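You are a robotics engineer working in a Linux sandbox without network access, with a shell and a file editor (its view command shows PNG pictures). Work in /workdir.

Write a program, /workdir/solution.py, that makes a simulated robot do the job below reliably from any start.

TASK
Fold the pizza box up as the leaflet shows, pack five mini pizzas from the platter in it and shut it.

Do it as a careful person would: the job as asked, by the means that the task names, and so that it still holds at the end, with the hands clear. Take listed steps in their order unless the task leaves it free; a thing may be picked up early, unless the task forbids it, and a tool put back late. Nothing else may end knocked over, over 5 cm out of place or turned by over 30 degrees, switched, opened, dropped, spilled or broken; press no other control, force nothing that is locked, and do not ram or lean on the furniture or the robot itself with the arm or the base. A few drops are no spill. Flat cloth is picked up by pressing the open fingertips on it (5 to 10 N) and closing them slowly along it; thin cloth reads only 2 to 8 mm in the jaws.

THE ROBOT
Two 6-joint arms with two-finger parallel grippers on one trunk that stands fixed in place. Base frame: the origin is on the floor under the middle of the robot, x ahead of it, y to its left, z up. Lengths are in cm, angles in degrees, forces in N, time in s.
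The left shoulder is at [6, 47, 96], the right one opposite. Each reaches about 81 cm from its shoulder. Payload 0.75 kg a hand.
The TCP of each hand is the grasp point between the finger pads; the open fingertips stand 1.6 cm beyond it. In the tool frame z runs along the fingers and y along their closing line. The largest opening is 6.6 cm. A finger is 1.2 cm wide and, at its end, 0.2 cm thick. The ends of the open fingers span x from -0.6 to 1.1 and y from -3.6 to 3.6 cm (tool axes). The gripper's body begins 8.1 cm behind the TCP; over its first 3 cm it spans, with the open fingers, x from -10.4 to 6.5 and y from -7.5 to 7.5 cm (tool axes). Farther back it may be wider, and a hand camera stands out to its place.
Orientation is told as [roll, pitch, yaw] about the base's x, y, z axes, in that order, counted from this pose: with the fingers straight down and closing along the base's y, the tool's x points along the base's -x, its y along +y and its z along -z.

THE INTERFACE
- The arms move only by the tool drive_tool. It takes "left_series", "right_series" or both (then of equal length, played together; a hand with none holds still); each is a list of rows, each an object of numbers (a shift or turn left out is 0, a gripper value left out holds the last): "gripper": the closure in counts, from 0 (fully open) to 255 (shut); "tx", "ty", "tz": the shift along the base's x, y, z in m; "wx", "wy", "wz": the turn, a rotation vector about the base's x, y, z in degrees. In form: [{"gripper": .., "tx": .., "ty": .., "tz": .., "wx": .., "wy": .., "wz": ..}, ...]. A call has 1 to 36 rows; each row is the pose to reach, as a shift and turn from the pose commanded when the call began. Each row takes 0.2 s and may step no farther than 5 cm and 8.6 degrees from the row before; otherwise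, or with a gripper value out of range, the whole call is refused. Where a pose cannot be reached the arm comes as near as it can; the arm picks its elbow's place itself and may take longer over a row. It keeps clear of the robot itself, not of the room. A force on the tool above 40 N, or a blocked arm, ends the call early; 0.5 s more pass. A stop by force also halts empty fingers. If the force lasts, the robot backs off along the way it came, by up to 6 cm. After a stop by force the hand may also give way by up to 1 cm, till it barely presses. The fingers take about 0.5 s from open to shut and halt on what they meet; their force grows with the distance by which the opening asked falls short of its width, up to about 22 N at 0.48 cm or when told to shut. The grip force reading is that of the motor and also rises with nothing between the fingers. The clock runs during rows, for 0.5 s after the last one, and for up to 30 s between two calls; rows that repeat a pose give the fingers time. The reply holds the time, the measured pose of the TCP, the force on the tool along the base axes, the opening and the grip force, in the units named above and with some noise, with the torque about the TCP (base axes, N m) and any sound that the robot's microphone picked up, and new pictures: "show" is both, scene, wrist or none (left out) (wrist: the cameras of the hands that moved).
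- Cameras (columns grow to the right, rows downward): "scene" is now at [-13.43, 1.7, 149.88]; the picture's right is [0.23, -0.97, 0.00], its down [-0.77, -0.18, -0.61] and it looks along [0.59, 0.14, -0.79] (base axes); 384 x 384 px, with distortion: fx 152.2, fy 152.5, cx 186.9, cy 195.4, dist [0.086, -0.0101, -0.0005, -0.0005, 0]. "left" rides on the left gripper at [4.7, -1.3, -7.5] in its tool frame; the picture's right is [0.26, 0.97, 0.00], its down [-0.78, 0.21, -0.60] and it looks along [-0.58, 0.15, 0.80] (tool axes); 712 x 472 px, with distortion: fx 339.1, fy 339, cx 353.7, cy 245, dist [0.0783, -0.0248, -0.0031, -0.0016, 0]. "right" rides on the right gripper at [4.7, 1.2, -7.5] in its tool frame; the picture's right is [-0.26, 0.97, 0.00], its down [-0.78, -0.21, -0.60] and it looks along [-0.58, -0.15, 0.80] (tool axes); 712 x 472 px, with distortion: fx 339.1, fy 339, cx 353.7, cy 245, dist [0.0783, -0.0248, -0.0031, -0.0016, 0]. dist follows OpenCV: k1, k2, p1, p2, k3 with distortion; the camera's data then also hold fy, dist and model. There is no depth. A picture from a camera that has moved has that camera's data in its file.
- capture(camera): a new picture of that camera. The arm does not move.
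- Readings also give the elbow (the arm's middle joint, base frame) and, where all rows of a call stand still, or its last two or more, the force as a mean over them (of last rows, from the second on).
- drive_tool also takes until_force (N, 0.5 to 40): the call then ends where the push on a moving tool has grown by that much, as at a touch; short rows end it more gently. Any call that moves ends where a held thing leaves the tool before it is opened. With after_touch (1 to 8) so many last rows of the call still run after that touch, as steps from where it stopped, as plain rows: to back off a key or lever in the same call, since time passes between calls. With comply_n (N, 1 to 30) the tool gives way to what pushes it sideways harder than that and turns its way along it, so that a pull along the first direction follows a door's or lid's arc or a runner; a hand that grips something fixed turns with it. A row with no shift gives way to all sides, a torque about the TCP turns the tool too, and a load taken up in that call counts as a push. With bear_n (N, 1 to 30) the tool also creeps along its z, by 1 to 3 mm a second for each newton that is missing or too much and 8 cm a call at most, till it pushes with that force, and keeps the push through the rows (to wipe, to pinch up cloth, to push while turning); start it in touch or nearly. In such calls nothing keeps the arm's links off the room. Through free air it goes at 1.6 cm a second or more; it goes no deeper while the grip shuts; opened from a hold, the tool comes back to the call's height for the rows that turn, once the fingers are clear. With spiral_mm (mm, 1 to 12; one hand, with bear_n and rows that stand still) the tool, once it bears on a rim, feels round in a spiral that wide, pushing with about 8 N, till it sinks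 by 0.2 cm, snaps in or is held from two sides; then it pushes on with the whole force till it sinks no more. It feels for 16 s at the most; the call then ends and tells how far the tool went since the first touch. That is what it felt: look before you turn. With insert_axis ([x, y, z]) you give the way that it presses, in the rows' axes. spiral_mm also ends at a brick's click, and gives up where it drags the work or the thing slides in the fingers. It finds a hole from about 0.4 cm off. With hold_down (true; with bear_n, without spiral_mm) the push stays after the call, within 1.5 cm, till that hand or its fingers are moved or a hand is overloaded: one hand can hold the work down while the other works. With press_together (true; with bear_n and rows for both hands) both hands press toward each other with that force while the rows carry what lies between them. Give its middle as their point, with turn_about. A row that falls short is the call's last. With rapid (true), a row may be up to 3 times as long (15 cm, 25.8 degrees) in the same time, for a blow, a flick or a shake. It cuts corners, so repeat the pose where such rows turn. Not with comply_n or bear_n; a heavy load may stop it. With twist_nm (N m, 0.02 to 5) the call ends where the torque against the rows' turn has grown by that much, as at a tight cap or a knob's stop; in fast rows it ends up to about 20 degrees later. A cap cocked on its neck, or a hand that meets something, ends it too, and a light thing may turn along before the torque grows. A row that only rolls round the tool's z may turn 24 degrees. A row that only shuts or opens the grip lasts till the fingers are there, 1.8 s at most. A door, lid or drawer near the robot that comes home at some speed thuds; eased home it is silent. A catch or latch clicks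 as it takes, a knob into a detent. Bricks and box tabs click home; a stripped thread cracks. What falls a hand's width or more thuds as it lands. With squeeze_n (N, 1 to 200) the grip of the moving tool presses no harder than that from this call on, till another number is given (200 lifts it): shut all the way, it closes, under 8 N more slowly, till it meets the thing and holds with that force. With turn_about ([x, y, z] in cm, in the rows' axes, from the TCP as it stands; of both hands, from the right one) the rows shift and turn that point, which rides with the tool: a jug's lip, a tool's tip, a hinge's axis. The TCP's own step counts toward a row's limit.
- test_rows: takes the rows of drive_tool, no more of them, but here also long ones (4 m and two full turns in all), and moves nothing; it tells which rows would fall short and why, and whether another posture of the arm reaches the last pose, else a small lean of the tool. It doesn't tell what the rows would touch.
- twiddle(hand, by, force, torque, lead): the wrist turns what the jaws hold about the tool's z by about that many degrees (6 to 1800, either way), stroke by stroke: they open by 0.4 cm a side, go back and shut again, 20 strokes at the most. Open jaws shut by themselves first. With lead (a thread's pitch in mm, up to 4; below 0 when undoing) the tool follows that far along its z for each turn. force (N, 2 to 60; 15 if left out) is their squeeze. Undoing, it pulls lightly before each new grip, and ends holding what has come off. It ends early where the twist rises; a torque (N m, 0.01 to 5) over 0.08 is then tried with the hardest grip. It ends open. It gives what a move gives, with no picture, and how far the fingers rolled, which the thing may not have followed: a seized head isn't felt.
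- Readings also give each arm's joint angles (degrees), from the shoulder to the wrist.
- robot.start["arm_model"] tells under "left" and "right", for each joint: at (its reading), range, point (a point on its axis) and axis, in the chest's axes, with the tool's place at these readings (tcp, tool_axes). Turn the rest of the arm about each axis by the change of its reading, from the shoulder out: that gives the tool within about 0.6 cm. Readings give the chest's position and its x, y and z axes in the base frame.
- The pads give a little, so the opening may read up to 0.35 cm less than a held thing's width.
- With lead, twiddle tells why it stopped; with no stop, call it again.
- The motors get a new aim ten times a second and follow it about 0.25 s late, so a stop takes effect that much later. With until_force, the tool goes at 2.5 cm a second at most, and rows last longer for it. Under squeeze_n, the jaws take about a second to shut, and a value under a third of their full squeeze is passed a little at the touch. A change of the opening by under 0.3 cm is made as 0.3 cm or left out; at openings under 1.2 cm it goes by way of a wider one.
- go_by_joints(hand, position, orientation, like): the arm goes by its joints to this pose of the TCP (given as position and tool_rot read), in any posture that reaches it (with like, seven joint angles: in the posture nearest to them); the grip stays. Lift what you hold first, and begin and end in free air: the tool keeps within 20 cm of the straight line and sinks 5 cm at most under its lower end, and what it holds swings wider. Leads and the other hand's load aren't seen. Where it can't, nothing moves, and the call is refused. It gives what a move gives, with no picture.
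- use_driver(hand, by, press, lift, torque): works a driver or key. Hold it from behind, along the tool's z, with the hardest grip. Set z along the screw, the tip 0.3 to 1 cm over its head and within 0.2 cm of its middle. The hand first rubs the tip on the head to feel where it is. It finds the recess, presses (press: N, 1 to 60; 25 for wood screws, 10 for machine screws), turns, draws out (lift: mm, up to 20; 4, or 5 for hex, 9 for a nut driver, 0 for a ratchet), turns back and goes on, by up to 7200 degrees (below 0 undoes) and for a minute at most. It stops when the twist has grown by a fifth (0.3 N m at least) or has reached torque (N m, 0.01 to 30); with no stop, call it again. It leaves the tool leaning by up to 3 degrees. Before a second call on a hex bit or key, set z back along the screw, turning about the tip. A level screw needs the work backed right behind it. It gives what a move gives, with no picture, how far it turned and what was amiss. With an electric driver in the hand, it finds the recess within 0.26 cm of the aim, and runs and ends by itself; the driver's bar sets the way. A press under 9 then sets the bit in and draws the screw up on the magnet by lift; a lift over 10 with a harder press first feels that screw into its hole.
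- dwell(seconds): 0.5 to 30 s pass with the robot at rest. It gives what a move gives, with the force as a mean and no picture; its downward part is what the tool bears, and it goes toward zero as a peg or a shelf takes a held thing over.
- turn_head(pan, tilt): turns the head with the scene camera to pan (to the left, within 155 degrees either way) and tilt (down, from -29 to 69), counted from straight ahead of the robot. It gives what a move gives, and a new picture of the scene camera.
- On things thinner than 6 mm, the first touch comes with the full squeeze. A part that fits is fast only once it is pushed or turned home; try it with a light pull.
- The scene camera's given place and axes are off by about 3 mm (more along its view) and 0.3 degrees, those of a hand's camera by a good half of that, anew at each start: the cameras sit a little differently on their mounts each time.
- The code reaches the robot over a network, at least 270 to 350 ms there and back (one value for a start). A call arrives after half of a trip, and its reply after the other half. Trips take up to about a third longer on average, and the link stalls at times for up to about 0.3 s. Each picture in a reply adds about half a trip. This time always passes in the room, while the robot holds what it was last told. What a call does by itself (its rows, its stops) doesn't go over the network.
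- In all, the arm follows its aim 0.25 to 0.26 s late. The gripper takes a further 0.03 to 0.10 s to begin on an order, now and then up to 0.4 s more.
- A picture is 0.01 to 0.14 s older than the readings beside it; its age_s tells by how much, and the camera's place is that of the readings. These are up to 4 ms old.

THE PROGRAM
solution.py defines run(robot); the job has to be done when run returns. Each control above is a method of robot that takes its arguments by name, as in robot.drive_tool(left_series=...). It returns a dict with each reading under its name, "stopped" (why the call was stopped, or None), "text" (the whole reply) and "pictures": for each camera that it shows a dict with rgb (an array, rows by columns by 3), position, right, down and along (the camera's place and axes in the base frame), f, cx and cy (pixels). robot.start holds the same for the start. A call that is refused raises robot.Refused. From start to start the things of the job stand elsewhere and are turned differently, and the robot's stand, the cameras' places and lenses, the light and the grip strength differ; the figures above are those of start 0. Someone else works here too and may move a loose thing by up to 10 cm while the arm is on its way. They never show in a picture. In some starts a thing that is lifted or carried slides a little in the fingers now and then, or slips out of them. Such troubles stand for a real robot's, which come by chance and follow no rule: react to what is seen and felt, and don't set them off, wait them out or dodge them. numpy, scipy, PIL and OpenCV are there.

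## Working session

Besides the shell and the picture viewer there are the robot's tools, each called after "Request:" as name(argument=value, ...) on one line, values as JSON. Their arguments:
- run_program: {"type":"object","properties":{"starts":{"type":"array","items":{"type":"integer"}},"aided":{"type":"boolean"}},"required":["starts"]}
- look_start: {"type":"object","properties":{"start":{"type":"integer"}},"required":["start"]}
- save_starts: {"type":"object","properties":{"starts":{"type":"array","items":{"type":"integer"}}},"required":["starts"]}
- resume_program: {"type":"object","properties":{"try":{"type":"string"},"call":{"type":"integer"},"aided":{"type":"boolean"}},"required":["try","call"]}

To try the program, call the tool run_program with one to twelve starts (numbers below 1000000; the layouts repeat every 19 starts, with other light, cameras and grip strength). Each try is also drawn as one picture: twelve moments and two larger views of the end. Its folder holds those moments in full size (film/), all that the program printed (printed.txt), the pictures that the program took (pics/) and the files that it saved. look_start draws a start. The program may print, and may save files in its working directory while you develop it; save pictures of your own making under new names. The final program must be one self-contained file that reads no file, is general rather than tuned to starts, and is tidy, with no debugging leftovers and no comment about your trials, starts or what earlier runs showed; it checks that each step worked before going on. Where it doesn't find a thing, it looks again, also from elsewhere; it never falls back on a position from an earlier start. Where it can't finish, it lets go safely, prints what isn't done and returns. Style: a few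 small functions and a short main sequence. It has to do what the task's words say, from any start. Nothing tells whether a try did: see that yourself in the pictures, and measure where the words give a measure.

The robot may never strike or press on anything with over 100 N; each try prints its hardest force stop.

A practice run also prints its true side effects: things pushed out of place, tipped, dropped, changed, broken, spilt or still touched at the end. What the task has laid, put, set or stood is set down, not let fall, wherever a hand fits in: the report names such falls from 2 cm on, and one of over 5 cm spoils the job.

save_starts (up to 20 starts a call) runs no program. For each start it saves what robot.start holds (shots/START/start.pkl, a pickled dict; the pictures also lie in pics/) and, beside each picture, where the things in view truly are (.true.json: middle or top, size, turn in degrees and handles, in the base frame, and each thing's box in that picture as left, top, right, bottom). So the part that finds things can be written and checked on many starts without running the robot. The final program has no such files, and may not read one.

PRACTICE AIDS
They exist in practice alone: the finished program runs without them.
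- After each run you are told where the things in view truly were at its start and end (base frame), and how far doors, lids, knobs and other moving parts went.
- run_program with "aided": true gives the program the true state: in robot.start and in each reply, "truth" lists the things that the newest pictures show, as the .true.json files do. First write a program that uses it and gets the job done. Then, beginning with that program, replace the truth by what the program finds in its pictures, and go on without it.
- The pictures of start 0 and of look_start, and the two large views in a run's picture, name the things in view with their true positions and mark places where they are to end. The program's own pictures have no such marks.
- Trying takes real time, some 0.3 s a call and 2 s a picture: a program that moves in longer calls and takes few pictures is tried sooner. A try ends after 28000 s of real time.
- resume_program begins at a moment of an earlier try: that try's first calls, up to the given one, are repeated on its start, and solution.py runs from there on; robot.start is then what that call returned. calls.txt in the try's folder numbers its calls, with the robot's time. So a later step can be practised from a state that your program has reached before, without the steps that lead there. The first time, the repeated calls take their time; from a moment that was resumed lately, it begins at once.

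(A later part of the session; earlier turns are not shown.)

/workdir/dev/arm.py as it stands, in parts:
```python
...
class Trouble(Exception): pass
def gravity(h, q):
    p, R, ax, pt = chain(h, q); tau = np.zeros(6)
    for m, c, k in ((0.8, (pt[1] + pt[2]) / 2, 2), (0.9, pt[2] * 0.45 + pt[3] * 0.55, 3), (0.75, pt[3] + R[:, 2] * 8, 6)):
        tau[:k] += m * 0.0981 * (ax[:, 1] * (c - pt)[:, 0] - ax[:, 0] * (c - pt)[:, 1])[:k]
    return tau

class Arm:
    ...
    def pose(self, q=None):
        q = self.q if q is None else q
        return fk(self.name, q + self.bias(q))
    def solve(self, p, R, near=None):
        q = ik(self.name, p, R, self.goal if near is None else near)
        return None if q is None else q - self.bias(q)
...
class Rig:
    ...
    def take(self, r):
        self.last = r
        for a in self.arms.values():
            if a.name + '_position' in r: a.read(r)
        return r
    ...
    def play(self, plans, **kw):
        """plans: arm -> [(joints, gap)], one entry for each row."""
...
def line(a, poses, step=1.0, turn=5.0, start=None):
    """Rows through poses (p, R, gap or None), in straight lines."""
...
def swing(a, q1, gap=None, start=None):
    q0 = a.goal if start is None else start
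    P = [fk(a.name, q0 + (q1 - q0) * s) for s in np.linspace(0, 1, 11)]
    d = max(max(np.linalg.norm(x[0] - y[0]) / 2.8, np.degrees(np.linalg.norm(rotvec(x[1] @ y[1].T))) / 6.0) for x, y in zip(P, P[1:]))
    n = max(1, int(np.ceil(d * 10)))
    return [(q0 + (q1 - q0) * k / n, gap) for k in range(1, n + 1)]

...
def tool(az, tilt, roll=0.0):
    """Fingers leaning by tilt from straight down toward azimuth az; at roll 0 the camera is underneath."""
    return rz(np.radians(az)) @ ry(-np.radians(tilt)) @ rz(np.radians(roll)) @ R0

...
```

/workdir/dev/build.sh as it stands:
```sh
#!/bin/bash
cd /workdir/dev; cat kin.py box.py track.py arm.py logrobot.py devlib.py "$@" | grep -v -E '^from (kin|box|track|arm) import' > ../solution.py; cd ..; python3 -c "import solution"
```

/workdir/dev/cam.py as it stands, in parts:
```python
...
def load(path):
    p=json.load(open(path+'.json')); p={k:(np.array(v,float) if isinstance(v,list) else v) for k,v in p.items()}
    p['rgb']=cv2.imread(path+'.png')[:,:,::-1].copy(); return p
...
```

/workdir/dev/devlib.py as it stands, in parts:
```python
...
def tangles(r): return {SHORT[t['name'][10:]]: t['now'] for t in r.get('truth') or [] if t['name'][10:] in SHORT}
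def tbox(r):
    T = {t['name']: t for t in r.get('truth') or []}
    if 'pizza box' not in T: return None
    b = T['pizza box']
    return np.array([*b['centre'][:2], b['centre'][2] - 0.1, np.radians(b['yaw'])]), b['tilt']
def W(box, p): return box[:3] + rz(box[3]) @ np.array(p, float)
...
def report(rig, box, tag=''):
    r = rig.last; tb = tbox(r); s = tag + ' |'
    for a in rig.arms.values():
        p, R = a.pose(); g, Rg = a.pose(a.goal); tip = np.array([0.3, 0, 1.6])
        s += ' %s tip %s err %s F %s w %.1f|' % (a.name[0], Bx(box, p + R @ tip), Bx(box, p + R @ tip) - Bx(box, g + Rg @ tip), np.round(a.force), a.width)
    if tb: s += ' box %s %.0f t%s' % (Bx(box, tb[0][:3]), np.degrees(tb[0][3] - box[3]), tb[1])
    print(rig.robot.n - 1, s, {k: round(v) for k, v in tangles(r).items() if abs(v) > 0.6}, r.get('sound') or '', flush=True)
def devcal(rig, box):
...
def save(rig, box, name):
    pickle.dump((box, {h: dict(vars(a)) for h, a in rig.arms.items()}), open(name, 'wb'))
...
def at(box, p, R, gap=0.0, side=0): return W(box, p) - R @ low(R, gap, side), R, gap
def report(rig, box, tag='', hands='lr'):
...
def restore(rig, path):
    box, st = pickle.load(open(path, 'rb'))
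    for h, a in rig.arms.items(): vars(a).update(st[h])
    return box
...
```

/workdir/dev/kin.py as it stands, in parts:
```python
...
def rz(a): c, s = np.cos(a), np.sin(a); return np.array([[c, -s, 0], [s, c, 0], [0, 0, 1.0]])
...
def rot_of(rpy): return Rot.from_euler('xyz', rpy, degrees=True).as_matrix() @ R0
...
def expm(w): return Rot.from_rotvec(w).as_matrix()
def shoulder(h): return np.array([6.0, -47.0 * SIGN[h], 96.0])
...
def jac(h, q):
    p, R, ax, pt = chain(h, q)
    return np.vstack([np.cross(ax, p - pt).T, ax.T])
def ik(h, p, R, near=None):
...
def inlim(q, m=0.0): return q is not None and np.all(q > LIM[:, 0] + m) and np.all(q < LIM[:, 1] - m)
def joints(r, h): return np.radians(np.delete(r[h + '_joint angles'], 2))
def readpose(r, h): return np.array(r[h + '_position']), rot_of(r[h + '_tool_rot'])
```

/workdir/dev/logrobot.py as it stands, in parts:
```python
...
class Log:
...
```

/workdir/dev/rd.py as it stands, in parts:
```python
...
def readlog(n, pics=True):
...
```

View /workdir/start0/pics/000_scene.png

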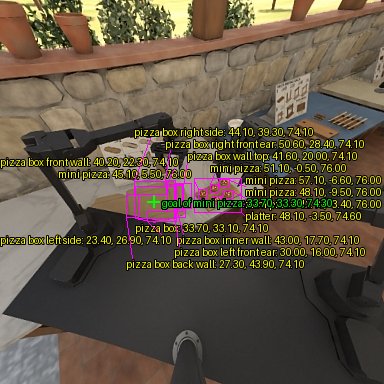

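```bash
cd /workdir; ls runs/008_start15 runs/008_start15/pics runs/008_start15/film tmp pics | head -150; cat runs/008_start15/printed.txt | tail -30; cat shots/15/pics/*scene.true.json | head -c 6000
```

```text
pics:

runs/008_start15:
calls.txt
film
film.png
log.pkl
pics
printed.txt
solution.py
state.pkl

runs/008_start15/film:
00_0s.png
01_6s.png
02_15s.png
03_30s.png
04_35s.png
05_44s.png
06_53s.png
07_59s.png
08_66s.png
09_76s.png
10_80s.png
11_82s.png

runs/008_start15/pics:
000_left.json
000_left.png
000_right.json
000_right.png
000_scene.json
000_scene.png
003_left.json
003_left.png
005_left.json
005_left.png
006_left.json
006_left.png
008_left.json
008_left.png
009_left.json
009_left.png
011_left.json
011_left.png
014_right.json
014_right.png
016_right.json
016_right.png
017_right.json
017_right.png
019_right.json
019_right.png
020_right.json
020_right.png
022_right.json
022_right.png
025_left.json
025_left.png
025_right.json
025_right.png
025_scene.json
025_scene.png
033_right.json
033_right.png
033_scene.json
033_scene.png
036_right.json
036_right.png
036_scene.json
036_scene.png

tmp:
a.png
all.png
an2.pkl
box [36.31  2.71 74.   -0.01] -0.5936143517136742 res [0.48 0.67 0.53 0.79 0.43 0.5  0.82 0.58 0.33 1.1  0.6  0.44]
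[-1.43 -0.49  0.46  2.76  0.29 -4.11] [0.13 0.14 0.02] [-0.04 -0.07  0.01  0.01 -0.07] [1.05 0.96 1.04 1.09]
[ 1.29 -0.38  0.52 -2.2  -2.44  2.06] [0.06 0.13 0.01] [ 0.01 -0.01  0.    0.04 -0.16] [1.07 0.91 1.   0.84]
17 above | l [0.05 8.92 5.  ] e[ 0.05 -0.08  0.  ] F[-4  3  3] w0.0| r [15.37 -6.92  4.82] e[-0.13  0.08 -0.18] F[-10  -7   2] w0.0| box [-0.2 -0.2  0. ] -0 t0 
18 L | l [-0.05  8.99  0.39] e[-0.05 -0.01  0.39] F[-6  8 14] w0.0| box [-0.1 -0.3  0. ] -0 t0 
19 R | r [15.33 -6.89  0.17] e[-0.17  0.11  0.17] F[-9 -8  5] w0.0| box [-0.  -0.4  0. ] -0 t0 
20 R u 14.7 | r [14.95 -7.01  0.15] e[ 0.25 -0.01  0.15] F[12  8 -4] w0.0| box [-0.  -0.4  0. ] -0 t0 
21 R u 14.3 | r [14.78 -7.16  0.23] e[ 0.48 -0.16  0.23] F[14  9 -4] w0.0| box [-0.1 -0.4  0. ] -0 t0 
22 R u 14.0 | r [14.72 -7.3   0.36] e[ 0.72 -0.29  0.36] F[14  9 -4] w0.0| box [-0.1 -0.4  0. ] -0 t0 
23 R a 5 | r [14.09 -7.07  0.53] e[ 0.03 -0.07  0.05] F[ 3  3 -4] w0.0| box [-0.1 -0.5  0. ] -0 t0 
24 R a 10 | r [14.16 -7.11  1.03] e[ 0.13 -0.11  0.17] F[11  9 -4] w0.0| box [-0.1 -0.5  0. ] -0 t0 
25 R a 20 | r [14.04 -7.08  1.79] e[ 0.15 -0.08  0.19] F[10  7 -4] w0.0| box [-0.1 -0.5  0. ] -0 t0 
26 R a 30 | r [13.76 -7.08  2.39] e[ 0.15 -0.08  0.09] F[10  7 -4] w0.0| box [-0.1 -0.5  0. ] -0 t0 
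27 R a 45 | r [13.22 -6.96  3.37] e[0.25 0.04 0.16] F[10  7 -5] w0.0| box [-0.  -0.5  0. ] -0 t0 
28 back | r [15.86 -7.07  2.98] e[-0.14 -0.07 -0.02] F[-11  -7   2] w0.0| box [-0.  -0.5  0. ] -0 t0 
{"time_s": 0.0, "things": [{"name": "pizza box", "centre": [36.1, 2.5, 74.1], "size": [19.3, 20.3, 0.3], "yaw": -1.0, "tilt": 0, "foot_top_z": [74.0, 74.3], "box": [152, 179, 196, 214]}, {"name": "mini pizza", "centre": [52.4, -38.0, 76.0], "size": [5.4, 5.3, 1.6], "yaw": 131.0, "tilt": 0, "foot_top_z": [75.2, 76.8], "box": [242, 160, 253, 169]}, {"name": "pizza box inside", "top": [36.1, 2.6, 74.3], "size": [16.6, 16.6], "yaw": -1.0}, {"name": "mini pizza", "centre": [43.6, -23.4, 76.0], "size": [5.4, 5.3, 1.6], "yaw": -149.0, "tilt": 0, "foot_top_z": [75.2, 76.8], "box": [219, 174, 229, 184]}, {"name": "mini pizza", "centre": [43.0, -38.7, 76.0], "size": [5.4, 5.3, 1.6], "yaw": 61.0, "tilt": 0, "foot_top_z": [75.2, 76.8], "box": [248, 173, 260, 183]}, {"name": "mini pizza", "centre": [48.0, -30.7, 76.0], "size": [5.4, 5.3, 1.6], "yaw": -9.0, "tilt": 0, "foot_top_z": [75.2, 76.8], "box": [230, 167, 241, 176]}, {"name": "mini pizza", "centre": [38.6, -31.3, 76.0], "size": [5.4, 5.3, 1.6], "yaw": -79.0, "tilt": 0, "foot_top_z": [75.2, 76.8], "box": [236, 181, 247, 191]}, {"name": "pizza box left side", "centre": [24.1, 2.6, 74.1], "moves": "turns", "axis": [0.01, 1.0, 0.0], "pivot": [26.5, 2.6, 74.1], "now": 0.0, "shut_open": [90.0, 0.0], "box": [153, 212, 196, 223]}, {"name": "pizza box left front ear", "centre": [23.9, -10.1, 74.1], "handles": [[24.9, -12.4, 74.1]], "moves": "turns", "axis": [-1.0, 0.01, 0.0], "pivot": [23.9, -7.2, 74.1], "now": -0.0, "shut_open": [90.0, 0.0], "box": [195, 212, 209, 220]}, {"name": "pizza box front wall", "centre": [36.0, -10.1, 74.1], "moves":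 "turns", "axis": [-1.0, 0.01, 0.0], "pivot": [36.0, -7.7, 74.1], "now": -0.0, "shut_open": [90.0, 0.0], "box": [193, 178, 206, 212]}, {"name": "pizza box wall top", "centre": [35.9, -12.8, 74.1], "moves": "turns", "axis": [-1.0, 0.01, 0.0], "pivot": [35.9, -12.5, 74.1], "now": 0.0, "shut_open": [90.0, 0.0], "box": [202, 179, 208, 211]}, {"name": "pizza box inner wall", "centre": [35.9, -15.5, 74.1], "handles": [[35.9, -17.1, 74.1]], "moves": "turns", "axis": [-1.0, 0.01, 0.0], "pivot": [35.9, -13.2, 74.1], "now": 0.0, "shut_open": [90.0, 0.0], "box": [203, 179, 217, 211]}, {"name": "pizza box left back ear", "centre": [24.3, 15.2, 74.1], "handles": [[25.3, 17.2, 74.1]], "moves": "turns", "axis": [1.0, -0.01, 0.0], "pivot": [24.2, 12.5, 74.1], "now": 0.0, "shut_open": [90.0, 0.0], "box": [140, 215, 153, 223]}, {"name": "pizza box back wall", "centre": [36.3, 15.1, 74.1], "moves": "turns", "axis": [1.0, -0.01, 0.0], "pivot": [36.3, 12.6, 74.1], "now": -0.0, "shut_open": [90.0, 0.0], "box": [141, 181, 154, 215]}, {"name": "pizza box right side", "centre": [48.2, 2.3, 74.1], "moves": "turns", "axis": [-0.01, -1.0, 0.0], "pivot": [45.8, 2.3, 74.1], "now": 0.0, "shut_open": [90.0, 0.0], "box": [155, 172, 190, 181]}, {"name": "pizza box right front ear", "centre": [48.0, -10.4, 74.1], "handles": [[47.6, -12.7, 74.1]], "moves": "turns", "axis": [-1.0, 0.01, 0.0], "pivot": [48.1, -7.5, 74.1], "now": -0.0, "shut_open": [90.0, 0.0], "box": [196, 172, 204, 179]}]}
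```

View /workdir/runs/009_start15/film.png

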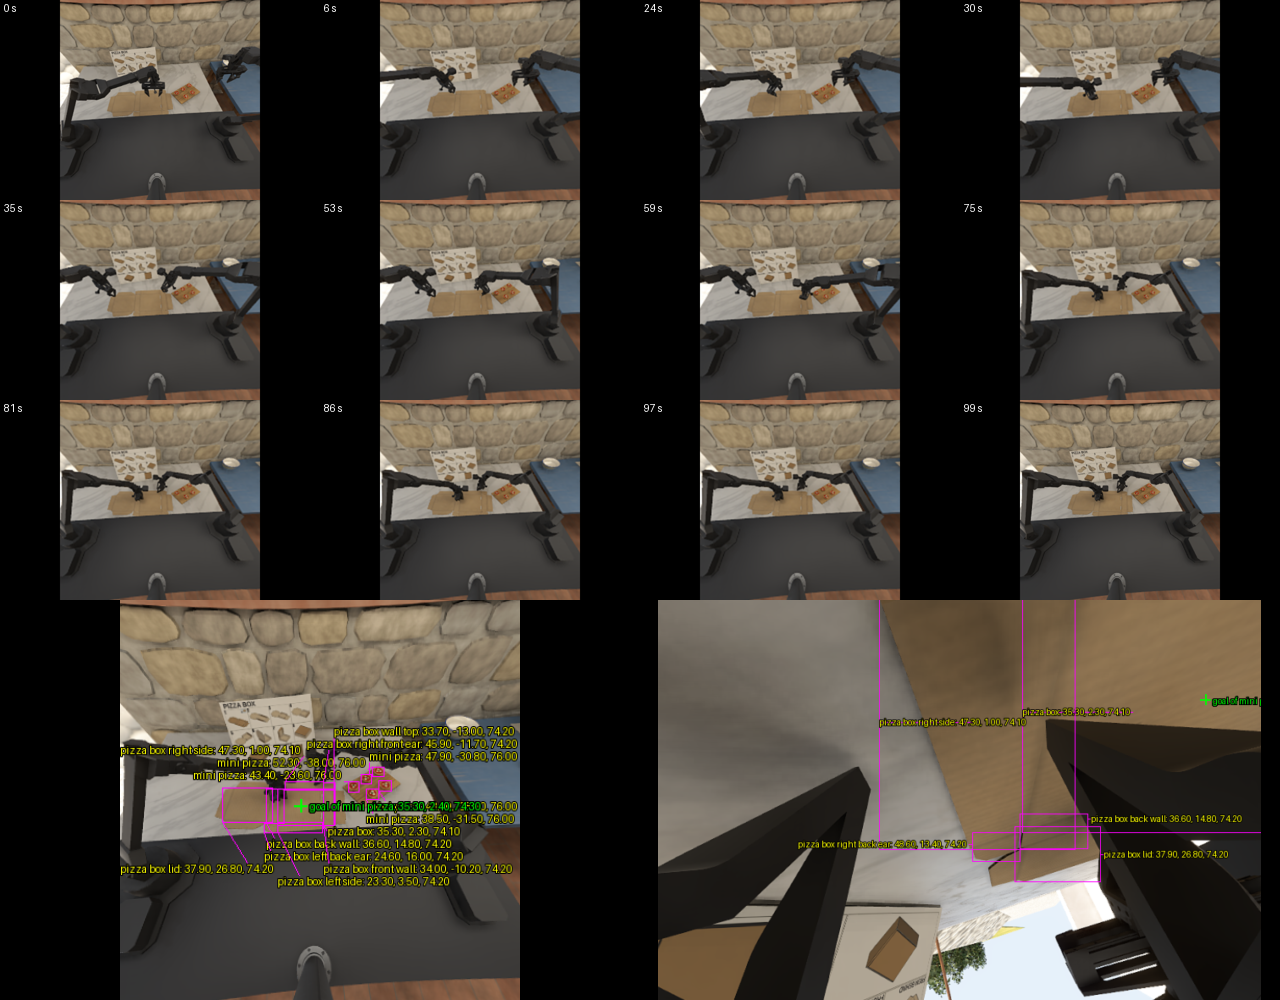

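```bash
cd /workdir; cat runs/009_start15/printed.txt | tail -30; ls tmp; python3 - <<'E'
import pickle
s=pickle.load(open('shots/15/start.pkl','rb'))
print(s.keys()); print(s['text'][:3000])
E
```

```text
1 above | l [3.02 7.89 4.99] e[ 0.02 -0.11 -0.01] F[-4  4  2] w0.0| r [15.12 -6.94  4.82] e[-0.17  0.06 -0.18] F[-9 -6  2] w5.0| box [-0.2 -0.2  0. ] -0 t0 
2 L | l [2.91 7.94 0.37] e[-0.09 -0.06  0.57] F[-9  9 18] w0.0| box [-0.1 -0.3  0. ] -0 t0 
3 R down | r [15.1  -6.94  0.19] e[-0.1   0.06  0.24] F[-8 -5  5] w5.0| box [-0.1 -0.3  0. ] -0 t0 
4 squeeze 6 | r [13.12 -7.03  0.44] e[ 0.38 -0.03  0.05] F[6 3 3] w0.0| box [-0.6 -0.4  0. ] -3 t0 
5 up 0.3 | r [12.92 -7.13  0.83] e[ 0.18 -0.13  0.15] F[ 5  4 -5] w0.0| box [-0.6 -0.4  0. ] -3 t0 
6 up 0.8 | r [13.01 -7.1   1.4 ] e[ 0.27 -0.1   0.21] F[12  8 -5] w0.0| box [-0.6 -0.4  0. ] -3 t0 
7 open | r [16.15 -7.21  0.93] e[ 0.17 -0.21  0.32] F[ 5  3 -4] w6.6| box [-0.6 -0.4  0. ] -3 t0 
8 R down | r [15.32 -7.22  0.17] e[ 0.15 -0.22  0.21] F[-10  -8   6] w5.0| box [-0.6 -0.5  0. ] -3 t0 
9 squeeze 12 | r [13.52 -7.46  0.46] e[ 0.78 -0.46  0.07] F[-7 -7  3] w0.0| box [-0.9 -0.4  0. ] -4 t0 
10 up 0.3 | r [13.01 -7.05  0.95] e[ 0.27 -0.05  0.27] F[ 6  4 -5] w0.0| box [-0.9 -0.4  0. ] -4 t0 
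11 up 0.8 | r [12.93 -7.11  1.35] e[ 0.2  -0.11  0.17] F[10  8 -5] w0.0| box [-0.9 -0.4  0. ] -4 t0 
12 open | r [16.18 -7.16  0.81] e[ 0.21 -0.16  0.19] F[ 9  6 -5] w6.5| box [-0.9 -0.4  0. ] -4 t0 
13 R down | r [15.24 -7.11  0.2 ] e[ 0.08 -0.11  0.24] F[-9 -7  5] w4.9| box [-0.9 -0.4  0. ] -4 t0 
14 squeeze 20 | r [13.14 -7.08  0.47] e[ 0.41 -0.08  0.09] F[-2 -1  2] w0.0| box [-1.  -0.4  0. ] -5 t0 
15 up 0.3 | r [13.13 -7.01  1.19] e[ 0.39 -0.01  0.5 ] F[12  8 -4] w0.0| box [-1.  -0.4  0. ] -5 t0 
16 up 0.8 | r [12.93 -7.25  1.2 ] e[ 0.2  -0.25  0.01] F[ 6  5 -4] w0.0| box [-1.  -0.4  0. ] -5 t0 
17 open | r [16.12 -7.2   0.79] e[ 0.16 -0.2   0.17] F[12  8 -4] w6.5| box [-1.  -0.4  0. ] -5 t0 
a.png
all.png
an2.pkl
dict_keys(['stopped', 'text', 'clock', 'left_position', 'left_tool_rot', 'left_ft_force', 'left_torque', 'left_grip_width', 'left_finger_force', 'left_joint angles', 'left_elbow', 'right_position', 'right_tool_rot', 'right_ft_force', 'right_torque', 'right_grip_width', 'right_finger_force', 'right_joint angles', 'right_elbow', 'chest position', 'chest axes', 'head pan, tilt', 'pictures', 'arm_model'])
clock: 0.0
left_position: [28.65, -1.21, 94.36]
left_tool_rot: [0.9, 0.5, -0.4]
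left_ft_force: [0.6, 0.9, -0.3]
left_torque: [-0.06, -0.01, 0.0]
left_grip_width: 6.59
left_finger_force: 0.0
left_joint angles: [64.8, 39.4, 0.0, 52.6, 0.1, 89.0, 64.4]
left_elbow: [16.09, 25.59, 115.4]
right_position: [32.3, -48.54, 100.86]
right_tool_rot: [0.1, 0.8, -0.1]
right_ft_force: [-0.8, 0.3, 0.1]
right_torque: [0.01, -0.01, 0.0]
right_grip_width: 6.59
right_finger_force: 0.1
right_joint angles: [-3.4, -16.6, 0.0, 117.3, 0.1, 80.0, -3.3]
right_elbow: [3.19, -46.8, 126.51]
chest position: [0.0, -0.0, 96.0]
chest axes: [[1.0, 0.0, 0.0], [0.0, 1.0, 0.0], [0.0, 0.0, 1.0]]
head pan, tilt: [-4.2, 56.5]
```

```bash
cd /workdir/dev; cat >> devlib.py <<'E'

UP = np.array([0, 0, 1.0])
def v3(d): return np.array([d[0], d[1], 0.0])
def orient(box, d, e, phi, gamma, flip=False):
    """closing line along d (outward) raised by phi; fingers leaning along e by gamma, camera underneath. Returns R, side of outer finger."""
    d, e = v3(d), v3(e); f, g = np.radians([phi, gamma])
    n = d * np.cos(f) + UP * np.sin(f); z = np.cos(g) * (d * np.sin(f) - UP * np.cos(f)) + np.sin(g) * e
    s = 1 if (np.cross(n, z) @ e < 0) != flip else -1
    return rz(box[3]) @ np.array([np.cross(s * n, z), s * n, z]).T, s
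def padtip(gap, s, gamma): return np.array([0.3 + np.clip(gamma / 10, -0.5, 0.5), s * gap / 2, 1.6])
def put(box, p, R, pt, gap): return W(box, p) - R @ pt, R, gap
class Dev:
    def __init__(self, robot, limit, state=None):
        self.robot = Log(robot, limit); self.rig = Rig(self.robot); self.L, self.R = self.rig.arms['left'], self.rig.arms['right']
        if state: self.box0, self.t0 = restore(self.rig, state)
        else:
            self.t0 = tbox(robot.start)[0]; self.box0 = devcal(self.rig, self.t0.copy()); self.rig.take(self.robot.capture(camera='scene'))
            save(self.rig, (self.box0, self.t0), 'state.pkl'); print('CAL DONE', self.robot.n - 1)
        self.box = self.box0.copy(); self.upd()
    def upd(self):
        tb = tbox(self.rig.last)
        if tb is not None: self.box[:] = self.box0 + (tb[0] - self.t0) * [1, 1, 0, 1]
        return self.box
    def ang(self, n): return tangles(self.rig.last).get(n, 0.0)
    def rep(self, tag, hands='lr'): report(self.rig, self.box, tag, hands)
    def go(self, a, poses, tag, step=1.0, turn=5.0, **kw):
        r = self.rig.play({a: line(a, poses, step, turn)}, **kw); self.rep(tag, a.name[0]); return r
    def fly(self, moves, tag, **kw):
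        r = self.rig.play({a: swing(a, self.must(a, p, R), g) for a, (p, R, g) in moves.items()}, **kw); self.rep(tag, ''.join(a.name[0] for a in moves)); return r
    def must(self, a, p, R):
        q = a.solve(p, R)
        if not inlim(q): raise Trouble('%s cannot reach %s' % (a.name, p))
        return q
    def azim(self, a, p):
        d = W(self.box, p) - shoulder(a.name); return np.degrees(np.arctan2(d[1], d[0]))
    def up(self, a, dz, gap=None):
        p, R = a.pose(a.goal); self.go(a, [(p + UP * dz, R, gap)], 'up', 1.5)
    def mark(self, name):
        save(self.rig, (self.box0, self.t0), name + '.pkl'); print('MARK', name, self.robot.n - 1, flush=True)
E
cat > exp5.py <<'E'
def run(robot):
    D = Dev(robot, 1500); L, Rr, box = D.L, D.R, D.box
    def hold(u, v):
        Rh = tool(D.azim(Rr, [u, v, 0]) + 10, 38); Rr.side = 0
        D.fly({Rr: at(box, [u, v, 7], Rh)}, 'R above')
        D.go(Rr, [at(box, [u, v, 1.0], Rh), at(box, [u, v, -0.25], Rh)], 'R hold'); D.upd()
    def arc(s, th, pre, v0, dz=0.0):
        t = np.radians(th); return [s * (9.65 + (4.8 - pre) * np.cos(t) + 0.15 * np.sin(t)), v0, 0.15 + (4.8 - pre) * np.sin(t) - 0.15 * np.cos(t) + dz]
    def lift(s, v0, gamma, beta, pre, sq=None):
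        name = 'side+' if s > 0 else 'side-'; D.upd()
        R, k = orient(box, (s, 0), (0, -1), -beta, gamma); L.side = k; G = 6.0; pt = padtip(G, k, gamma)
        P = lambda p, g=G: put(box, p, R, pt, g)
        D.fly({L: P([s * 15.1, v0, 7])}, 'L above', squeeze_n=200)
        D.go(L, [P([s * 15.1, v0, 1]), P([s * 15.1, v0, -0.05])], 'L down')
        if sq is None:
            D.go(L, [P([s * (14.45 - pre), v0, -0.05])], 'preload', 0.3)
            for th in (8, 20, 40):
                D.go(L, [P(arc(s, th, pre, v0))], 'arc %d' % th, 0.5)
                if th > 10 and D.ang(name) < 4: break
        else:
            D.go(L, [P([s * 15.1, v0, -0.05], 0.0)] * 4, 'squeeze', squeeze_n=sq)
            for z in (0.6, 1.6, 3.0):
                D.go(L, [P([s * 15.1, v0, z], 0.0)], 'rise %.1f' % z, 0.5)
                if z > 1 and D.ang(name) < 4: break
        ok = D.ang(name) > 10
        p, _ = L.pose(L.goal); D.go(L, [(p + rz(box[3]) @ [s * 1.0, 0, 0], R, 6.6), (p + rz(box[3]) @ [s * 1.5, 0, 4], R, 6.6)], 'release', squeeze_n=200)
        return ok
    def spring(s, v0, gamma):
        name = 'side+' if s > 0 else 'side-'
        R, k = orient(box, (s, 0), (0, -1), 0, gamma); L.side = k; G = 6.6; pt = padtip(G, k, gamma)
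        P = lambda p, g=G: put(box, p, R, pt, g)
        for top in (60, 90, 110, 130):
            D.upd(); th0 = D.ang(name); a0 = arc(s, th0, -0.6, v0); a0[2] = max(0.2, a0[2] - 1.2)
            path = [P([a0[0], v0, 7]), P(a0)]
            for th in np.arange(th0, top + 1e-3, (top - th0) / 6):
                t = np.radians(th)
                path.append(P(arc(s, th, 0.1, v0, -min(1.2, 4.8 * np.sin(t) - 0.1)) if th < 90 else [s * (9.65 + 3.6 * np.cos(t) + 0.15 * np.sin(t)), v0, 0.15 + 3.6 * np.sin(t) - 0.15 * np.cos(t)]))
            D.go(L, path, 'push %d' % top)
            D.go(L, path[-2:2:-1] + [P([s * 14.5, v0, 3]), P([s * 14.5, v0, 7])], 'back')
            D.rig.take(D.robot.dwell(seconds=3)); D.rep('dwell', '')
    hold(-5, 4)
    for var in ((20, 0, 0.4), (20, 10, 0.7), (20, 0, 0, 8)):
        try:
            if lift(1, 4, *var): D.mark('lifted'); spring(1, 4, 20); break
        except Trouble as e: print(e)
    D.fly({L: at(box, [0, 22, 14], tool(-70, 20))}, 'away', show='both'); D.up(Rr, 6); D.upd()
    hold(4, 2)
    for var in ((5, 0, 0.4), (5, 8, 0.7), (5, 0, 0, 8)):
        try:
            if lift(-1, 2, *var): D.mark('lifted2'); spring(-1, 2, 5); break
        except Trouble as e: print(e)
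    D.fly({L: at(box, [0, 22, 14], tool(-70, 20))}, 'away', show='both'); D.up(Rr, 6)
E
./build.sh exp5.py
```

```text
(no output)
```

Request:
run_program(starts=[12], aided=true)

```text
start 12: the program ran to its end; ended at 158 s after 61 calls; force stops 0; side effects: none; picture: runs/010_start12/film.png
truly, at the start (base frame, cm): pizza box middle [40.1, 6.6, 74.1], turned -1.0 degrees; mini pizza middle [35.9, -25.5, 76.0], turned -84.0 degrees; pizza box inside top [40.1, 6.8, 74.3], turned -1.0 degrees; mini pizza middle [43.7, -29.0, 76.0], turned 136.0 degrees; mini pizza middle [28.6, -31.5, 76.0], turned -14.0 degrees; mini pizza middle [44.2, -38.4, 76.0], turned 66.0 degrees; mini pizza middle [36.4, -35.0, 76.0], turned -154.0 degrees; pizza box left front ear middle [27.9, -5.9, 74.1], turned to -0.0 degrees (shut 90.0, open 0.0); pizza box left side middle [28.1, 6.8, 74.1], turned to 0.0 degrees (shut 90.0, open 0.0); pizza box front wall middle [39.9, -6.0, 74.1], turned to -0.0 degrees (shut 90.0, open 0.0); pizza box wall top middle [39.9, -8.7, 74.1], turned to -0.0 degrees (shut 90.0, open 0.0); pizza box inner wall middle [39.9, -11.4, 74.1], turned to 0.0 degrees (shut 90.0, open 0.0); pizza box left back ear middle [28.3, 19.3, 74.1], turned to 0.0 degrees (shut 90.0, open 0.0); pizza box right front ear middle [52.0, -6.3, 74.1], turned to -0.0 degrees (shut 90.0, open 0.0); pizza box back wall middle [40.3, 19.2, 74.1], turned to -0.0 degrees (shut 90.0, open 0.0); pizza box right side middle [52.2, 6.4, 74.1], turned to 0.0 degrees (shut 90.0, open 0.0)
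truly, at the end (base frame, cm): pizza box middle [40.9, 7.1, 74.2], turned 0.0 degrees; mini pizza middle [35.9, -25.5, 76.0], turned -84.0 degrees; pizza box inside top [40.9, 7.3, 74.3], turned 0.0 degrees; mini pizza middle [43.7, -29.0, 76.0], turned 136.0 degrees; mini pizza middle [28.6, -31.5, 76.0], turned -14.0 degrees; mini pizza middle [44.2, -38.4, 76.0], turned 66.0 degrees; mini pizza middle [36.4, -35.0, 76.0], turned -154.0 degrees; pizza box right side middle [53.0, 7.0, 74.2], turned to 0.2 degrees (shut 90.0, open 0.0); pizza box back wall middle [41.0, 19.7, 74.2], turned to -0.0 degrees (shut 90.0, open 0.0); pizza box lid middle [41.0, 31.7, 74.1], turned to 0.0 degrees (shut 90.0, open 0.0); pizza box front wall middle [40.8, -5.5, 74.2], turned to 0.0 degrees (shut 90.0, open 0.0); pizza box right back ear middle [53.0, 19.6, 74.2], turned to 0.0 degrees (shut 90.0, open 0.0); pizza box left side middle [28.8, 7.2, 74.2], turned to 0.7 degrees (shut 90.0, open 0.0); pizza box right front ear middle [52.9, -5.7, 74.2], turned to 0.0 degrees (shut 90.0, open 0.0); pizza box wall top middle [40.8, -8.2, 74.2], turned to -0.0 degrees (shut 90.0, open 0.0); pizza box right lid wing middle [52.1, 32.0, 74.2], turned to 0.0 degrees (shut 90.0, open 0.0)
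truly, parts that move: pizza box left front ear turns from 90 (shut) to 0 (open) degrees: -0 at the start, -0 to -0 on the way, -0 at the end; pizza box left side turns from 90 (shut) to 0 (open) degrees: 0 at the start, 0 to 2.6 on the way, 0.7 at the end; pizza box front wall turns from 90 (shut) to 0 (open) degrees: -0 at the start, -0 to -0 on the way, 0 at the end; pizza box wall top turns from 90 (shut) to 0 (open) degrees: -0 at the start, -0 to -0 on the way, -0 at the end; pizza box inner wall turns from 90 (shut) to 0 (open) degrees: 0 at the start, 0 to 0 on the way, -0 at the end; pizza box left back ear turns from 90 (shut) to 0 (open) degrees: 0 at the start, 0 to 0 on the way, 0 at the end; pizza box right front ear turns from 90 (shut) to 0 (open) degrees: -0 at the start, -0 to -0 on the way, 0 at the end; pizza box back wall turns from 90 (shut) to 0 (open) degrees: -0 at the start, -0 to -0 on the way, -0 at the end
98] e[ 0.18 -0.08 -0.02] F[ 7 -2 -1] w0.0| box [ 0.1 -0.6  0.1] -1 t0 
39 up | r [-5.28  3.39  5.79] e[-0.29 -0.01  0.04] F[ 5  7 -4] w0.0| box [ 0.1 -0.7  0.2] -1 t0 
40 R above | r [4.25 1.87 7.05] e[ 0.25 -0.13  0.05] F[-7 -9  1] w0.0| box [-0.1 -0.5  0.2] -1 t0 
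41 R hold | r [4.46 2.17 0.53] e[0.46 0.17 0.78] F[-6 -9  8] w0.0| box [ 0.1 -0.2  0.1] -1 t0 
42 L above | l [-15.27   2.08   6.99] e[-0.05  0.08 -0.01] F[-3  5  1] w6.0| box [-0.1 -0.5  0.1] -1 t0 
43 L down | l [-15.18   1.96   0.25] e[ 0.03 -0.04  0.3 ] F[-2  4 12] w6.0| box [-0.1 -0.5  0.1] -1 t0 
44 preload | l [-14.94   1.72   0.28] e[-0.78 -0.28  0.33] F[-10  10  12] w6.0| box [ 0.1 -0.6  0.1] -1 t0 
45 arc 8 | l [-14.77   1.85   0.4 ] e[-0.61 -0.15 -0.21] F[-1 -3 -6] w6.0| box [ 0.2 -0.6  0.1] 0 t0 
46 arc 20 | l [-14.56   2.08   1.22] e[-0.59  0.08 -0.29] F[-3  0 -6] w6.0| box [ 0.3 -0.6  0.1] 0 t0 
47 release | l [-15.85   2.26   5.38] e[-0.09  0.26 -0.13] F[ 0  0 -5] w6.6| box [ 0.3 -0.6  0.1] 0 t0 
48 L above | l [-15.35   2.     7.07] e[0.   0.   0.11] F[ 3 -7 -3] w6.0| box [-0.1 -0.5  0.1] -1 t0 
49 L down | l [-15.34   2.03  -0.05] e[0.01 0.03 0.04] F[ 0 -1  6] w6.0| box [-0.1 -0.5  0.1] -1 t0 
50 preload | l [-14.91   1.97  -0.06] e[-0.87 -0.03  0.03] F[-8  8  9] w6.1| box [-0.1 -0.5  0.1] -1 t0 
51 arc 8 | l [-14.58   1.86   0.27] e[-0.59 -0.14 -0.27] F[-2 -2 -7] w6.0| box [ 0.  -0.5  0.2] -1 t0 side-:3
52 arc 20 | l [-13.77   2.03   1.35] e[ 0.04  0.03 -0.03] F[ 0  0 -5] w6.0| box [ 0.  -0.5  0.1] -1 t0 side-:1
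53 release | l [-15.59   2.07   5.31] e[ 0.01  0.07 -0.03] F[ 0  0 -4] w6.6| box [ 0.  -0.5  0.1] -1 t0 side-:1
54 L above | l [-15.15   1.97   7.02] e[ 0.08 -0.03  0.02] F[-3  5  1] w6.0| box [-0.1 -0.5  0.1] -1 t0 side-:1
55 L down | l [-15.3    1.99   0.28] e[-0.09 -0.01  0.33] F[-2  4 10] w6.0| box [-0.1 -0.5  0.1] -1 t0 side-:1
56 squeeze | l [-14.55   1.92   0.23] e[ 0.17 -0.08  0.28] F[-2  3  9] w5.0| box [-0.1 -0.5  0.1] -1 t0 side-:1
57 rise 0.6 | l [-13.86   2.11   0.65] e[0.02 0.11 0.05] F[ 4 -5 -4] w3.3| box [-0.1 -0.5  0.1] -1 t0 side-:1
58 rise 1.6 | l [-12.57   2.18   1.62] e[0.   0.18 0.02] F[ 1 -2 -4] w0.7| box [-0.1 -0.5  0.1] -1 t0 side-:1
59 release | l [-16.9    2.02   5.64] e[0.12 0.02 0.04] F[ 1 -2 -4] w6.6| box [-0.1 -0.5  0.1] -1 t0 side-:1
60 away | l [ 0.14 22.24 13.95] e[ 0.26  0.29 -0.05] F[ 6 -2 -2] w0.0| box [-0.1 -0.5  0.1] -1 t0 side-:1
61 up | r [3.5  1.46 5.79] e[ 0.17 -0.28  0.04] F[ 4  5 -4] w0.0| box [-0.2 -0.6  0.2] -1 t0 side-:1
```

```bash
cd /workdir; cat runs/010_start12/printed.txt | head -40; python3 - <<'E'
import sys; sys.path.insert(0,'dev')
from rd import readlog
L=readlog('010_start12') if False else None
E
cat dev/rd.py
```

```text
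box [40.16  7.06 73.88 -0.01] -0.3584670098871576 res [0.67 0.27 0.79 0.93 0.57 0.26 0.21 0.27 0.26 0.77 0.36 0.26]
[-0.02  0.09  0.21 -1.83  0.97 -2.5 ] [ 0.12 -0.23  0.03] [ 0.07 -0.07  0.03  0.   -0.18] [1.05 0.89 1.02 0.98]
[ 0.11 -0.07  0.03  1.9  -2.01 -2.47] [0.06 0.04 0.04] [ 0.08 -0.03 -0.02  0.01 -0.11] [1.09 0.94 1.07 1.17]
CAL DONE 17
18 R above | r [-5.23  3.91  7.  ] e[-0.22 -0.09  0.  ] F[-5 -7  1] w0.0| box [-0.1 -0.5  0.1] -1 t0 
19 R hold | r [-4.96  4.4   0.51] e[0.04 0.4  0.76] F[-6 -9  9] w0.0| box [ 0.1 -0.2  0.1] -1 t0 
20 L above | l [15.24  4.05  7.15] e[0.01 0.05 0.15] F[-9  5  1] w6.0| box [-0.1 -0.5  0.1] -1 t0 
21 L down | l [15.14  4.14  0.2 ] e[-0.12  0.14  0.25] F[-11   9  10] w6.1| box [-0.1 -0.5  0.1] -1 t0 
22 preload | l [14.46  4.2   0.35] e[0.3  0.21 0.4 ] F[12 -5 -3] w6.0| box [-0.1 -0.5  0.1] -1 t0 
23 arc 8 | l [14.04  4.15  0.58] e[-0.12  0.15 -0.04] F[ 7 -3 -4] w6.0| box [-0.1 -0.5  0.1] -1 t0 
24 arc 20 | l [13.97  4.09  1.53] e[-0.    0.09  0.01] F[10 -5 -4] w6.0| box [-0.1 -0.4  0.1] -1 t0 
25 release | l [15.84  4.05  5.65] e[0.08 0.05 0.14] F[ 1 -1 -4] w6.6| box [-0.1 -0.4  0.1] -1 t0 
26 L above | l [15.42  4.11  6.87] e[ 0.07  0.11 -0.09] F[-10   7   1] w6.0| box [-0.1 -0.5  0.1] -1 t0 
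27 L down | l [15.23  4.17 -0.02] e[-0.06  0.17  0.07] F[-13   9   7] w5.9| box [-0.1 -0.5  0.1] -1 t0 
28 preload | l [14.52  4.29  0.16] e[0.51 0.29 0.26] F[15 -7 -4] w6.0| box [-0.2 -0.4  0.1] -1 t0 side+:1
29 arc 8 | l [14.43  4.43  0.44] e[ 0.41  0.43 -0.08] F[14 -7 -6] w6.1| box [-0.3 -0.3  0.2] -1 t0 side+:4
30 arc 20 | l [13.79  4.05  1.51] e[-0.01  0.05  0.15] F[11 -7 -4] w6.0| box [-0.3 -0.3  0.1] -1 t0 side+:1
31 release | l [15.59  3.92  5.44] e[-0.   -0.08  0.13] F[ 2  0 -5] w6.6| box [-0.3 -0.3  0.1] -1 t0 side+:1
32 L above | l [15.28  3.9   7.06] e[ 0.05 -0.1   0.06] F[11 -5 -3] w6.0| box [-0.1 -0.5  0.1] -1 t0 side+:1
33 L down | l [15.25  4.07  0.21] e[-0.02  0.07  0.26] F[-11   7  10] w6.1| box [-0.1 -0.5  0.1] -1 t0 side+:1
34 squeeze | l [12.95  3.55  0.28] e[ 0.02 -0.45  0.33] F[-2  1  9] w1.4| box [ 0.1 -0.6  0.1] -1 t0 
35 rise 0.6 | l [12.26  3.8   0.64] e[ 0.04 -0.2   0.04] F[ 9 -7 -4] w0.0| box [ 0.1 -0.6  0.1] -1 t0 
36 rise 1.6 | l [12.13  3.89  1.61] e[-0.09 -0.11  0.01] F[10 -5 -4] w0.0| box [ 0.1 -0.6  0.1] -1 t0 
37 release | l [17.03  4.03  5.73] e[0.01 0.03 0.13] F[ 2  0 -4] w6.6| box [ 0.1 -0.6  0.1] -1 t0 
38 away | l [ 0.3  21.96 13.98] e[ 0.18 -0.08 -0.02] F[ 7 -2 -1] w0.0| box [ 0.1 -0.6  0.1] -1 t0 
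39 up | r [-5.28  3.39  5.79] e[-0.29 -0.01  0.04] F[ 5  7 -4] w0.0| box [ 0.1 -0.7  0.2] -1 t0 
40 R above | r [4.25 1.87 7.05] e[ 0.25 -0.13  0.05] F[-7 -9  1] w0.0| box [-0.1 -0.5  0.2] -1 t0 
41 R hold | r [4.46 2.17 0.53] e[0.46 0.17 0.78] F[-6 -9  8] w0.0| box [ 0.1 -0.2  0.1] -1 t0 
42 L above | l [-15.27   2.08   6.99] e[-0.05  0.08 -0.01] F[-3  5  1] w6.0| box [-0.1 -0.5  0.1] -1 t0 
43 L down | l [-15.18   1.96   0.25] e[ 0.03 -0.04  0.3 ] F[-2  4 12] w6.0| box [-0.1 -0.5  0.1] -1 t0 
44 preload | l [-14.94   1.72   0.28] e[-0.78 -0.28  0.33] F[-10  10  12] w6.0| box [ 0.1 -0.6  0.1] -1 t0 
45 arc 8 | l [-14.77   1.85   0.4 ] e[-0.61 -0.15 -0.21] F[-1 -3 -6] w6.0| box [ 0.2 -0.6  0.1] 0 t0 
46 arc 20 | l [-14.56   2.08   1.22] e[-0.59  0.08 -0.29] F[-3  0 -6] w6.0| box [ 0.3 -0.6  0.1] 0 t0 
47 release | l [-15.85   2.26   5.38] e[-0.09  0.26 -0.13] F[ 0  0 -5] w6.6| box [ 0.3 -0.6  0.1] 0 t0 
48 L above | l [-15.35   2.     7.07] e[0.   0.   0.11] F[ 3 -7 -3] w6.0| box [-0.1 -0.5  0.1] -1 t0 
49 L down | l [-15.34   2.03  -0.05] e[0.01 0.03 0.04] F[ 0 -1  6] w6.0| box [-0.1 -0.5  0.1] -1 t0 
50 preload | l [-14.91   1.97  -0.06] e[-0.87 -0.03  0.03] F[-8  8  9] w6.1| box [-0.1 -0.5  0.1] -1 t0 
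51 arc 8 | l [-14.58   1.86   0.27] e[-0.59 -0.14 -0.27] F[-2 -2 -7] w6.0| box [ 0.  -0.5  0.2] -1 t0 side-:3
52 arc 20 | l [-13.77   2.03   1.35] e[ 0.04  0.03 -0.03] F[ 0  0 -5] w6.0| box [ 0.  -0.5  0.1] -1 t0 side-:1
53 release | l [-15.59   2.07   5.31] e[ 0.01  0.07 -0.03] F[ 0  0 -4] w6.6| box [ 0.  -0.5  0.1] -1 t0 side-:1
import pickle, cv2, glob, numpy as np
def rundir(n): return sorted(glob.glob(f"/workdir/runs/{int(n):03d}_*" if str(n).isdigit() else "/workdir/runs/" + n))[-1]
def readlog(n, pics=True):
    L = []
    with open(rundir(n) + '/log.pkl', 'rb') as f:
        while True:
            try: e = pickle.load(f)
            except (EOFError, pickle.UnpicklingError): break
            if pics:
                for p in e['rep']['pictures'].values(): p['rgb'] = cv2.imdecode(p['rgb'], 1)
            L.append(e)
    return L
```

```bash
cd /workdir/dev; cat > an5.py <<'E'
from kin import *
from arm import gravity
from rd import readlog
np.set_printoptions(precision=3, suppress=True, linewidth=200)
for run in ('010_start12','008_start15','006_start15'):
  L=readlog(run,False)
  for h in ('left','right'):
    cmd=None; X=[];T=[];G=[]
    for e in L:
        r=e['rep']
        if e['name']=='go_by_joints' and e['kw']['hand']==h: cmd=(np.array(e['kw']['position']),rot_of(e['kw']['orientation']))
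        elif e['name']=='drive_tool' and h+'_series' in e['kw'] and cmd is not None:
            w=e['kw'][h+'_series'][-1]
            cmd=(cmd[0]+100*np.array([w['tx'],w['ty'],w['tz']]),expm(np.radians([w['wx'],w['wy'],w['wz']]))@cmd[1])
        if r.get('stopped') or 'out of reach' in r.get('text',''): break
        if cmd is None or h+'_position' not in r or e['name']!='drive_tool' or h+'_series' not in e['kw']: continue
        q=ik(h,*readpose(r,h),joints(r,h)); qc=ik(h,*cmd,q)
        if q is None or qc is None: continue
        J=jac(h,q); tau=J[:3].T@np.array(r[h+'_ft_force'])/100+J[3:].T@np.array(r[h+'_torque'])
        X.append(np.degrees(qc-q)); T.append(tau); G.append(gravity(h,q))
    X,T,G=map(np.array,(X,T,G))
    if len(X)<6: continue
    print(run,h,len(X))
    for j in range(6):
        A=np.c_[T[:,j],G[:,j],np.ones(len(X))] if j in(1,2,3,4) else np.c_[T[:,j],np.ones(len(X))]
        c=np.linalg.lstsq(A,X[:,j],rcond=None)[0]
        print(' j',j,c,'res',np.std(X[:,j]-A@c).round(3),'x range',X[:,j].min().round(2),X[:,j].max().round(2),'g',G[:,j].mean().round(2))
E
python3 an5.py
```

```text
010_start12 left 45
 j 0 [-0.304 -0.075] res 0.245 x range -1.09 0.57 g 0.0
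 j 1 [-0.359 -0.156 -0.11 ] res 0.661 x range -2.72 0.33 g 7.54
 j 2 [-0.203 -0.013 -0.427] res 0.344 x range -1.32 0.74 g 3.15
 j 3 [-0.528 -0.751  0.009] res 0.234 x range -0.55 0.7 g -0.08
 j 4 [-0.104 -1.586  0.078] res 0.38 x range -0.96 0.77 g 0.08
 j 5 [-2.252  0.014] res 0.369 x range -1.62 0.61 g -0.0
010_start12 right 13
 j 0 [ 0.029 -0.052] res 0.152 x range -0.31 0.15 g 0.0
 j 1 [-0.297  0.123 -1.874] res 0.792 x range -2.36 0.13 g 8.24
 j 2 [-0.273  0.943 -3.917] res 0.279 x range -1.82 0.33 g 3.61
 j 3 [0.6   0.485 0.082] res 0.311 x range -0.75 0.68 g -0.03
 j 4 [ 0.031 -0.759  0.173] res 0.278 x range -0.65 0.41 g 0.24
 j 5 [5.698 0.037] res 0.335 x range -0.87 0.78 g -0.0
008_start15 left 9
 j 0 [ 0.158 -0.014] res 0.121 x range -0.16 0.18 g 0.0
 j 1 [-0.325  0.165 -1.861] res 0.509 x range -1.86 0.31 g 6.19
 j 2 [-0.234 -0.387  0.722] res 0.123 x range -1.11 0.12 g 3.19
 j 3 [-0.939 -1.427  0.143] res 0.198 x range -0.06 0.82 g -0.03
 j 4 [-0.124 -2.407  0.341] res 0.36 x range -0.64 0.65 g 0.14
 j 5 [-0.456 -0.2  ] res 0.348 x range -0.91 0.27 g 0.0
008_start15 right 18
 j 0 [-0.248 -0.047] res 0.129 x range -0.29 0.67 g 0.0
 j 1 [ 0.055 -0.161 -0.185] res 0.887 x range -2.51 -0.07 g 8.22
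 j 2 [-0.161 -1.166  3.534] res 0.242 x range -1.55 0.37 g 3.5
 j 3 [ 0.018 -0.805  0.003] res 0.142 x range -0.28 0.38 g -0.12
 j 4 [-0.047 -1.167  0.191] res 0.254 x range -0.52 0.57 g 0.12
 j 5 [-2.428  0.041] res 0.352 x range -0.9 0.67 g -0.0
006_start15 left 13
 j 0 [-0.001  0.105] res 0.12 x range -0.17 0.32 g 0.0
 j 1 [-0.221  0.187 -1.992] res 0.454 x range -1.93 1.34 g 6.58
 j 2 [-0.138  0.013 -0.514] res 0.101 x range -0.77 -0.13 g 3.03
 j 3 [-0.153 -3.781  0.089] res 0.163 x range -0.08 0.77 g -0.06
 j 4 [-0.277 -0.673  0.023] res 0.235 x range -1.07 0.32 g 0.11
 j 5 [-2.294 -0.398] res 0.502 x range -1.14 0.43 g -0.0
006_start15 right 12
 j 0 [-0.27 -0.01] res 0.089 x range -0.25 0.22 g 0.0
 j 1 [-0.283 -0.018 -0.608] res 0.624 x range -2.02 0.84 g 6.28
 j 2 [-0.225 -0.228  0.289] res 0.161 x range -1.12 0.22 g 2.82
 j 3 [-1.298 -4.987 -0.154] res 0.153 x range -0.38 1.59 g -0.07
 j 4 [-0.052  0.251 -0.103] res 0.271 x range -0.75 0.24 g 0.0
 j 5 [-5.199 -0.367] res 0.709 x range -1.58 0.62 g 0.0
```

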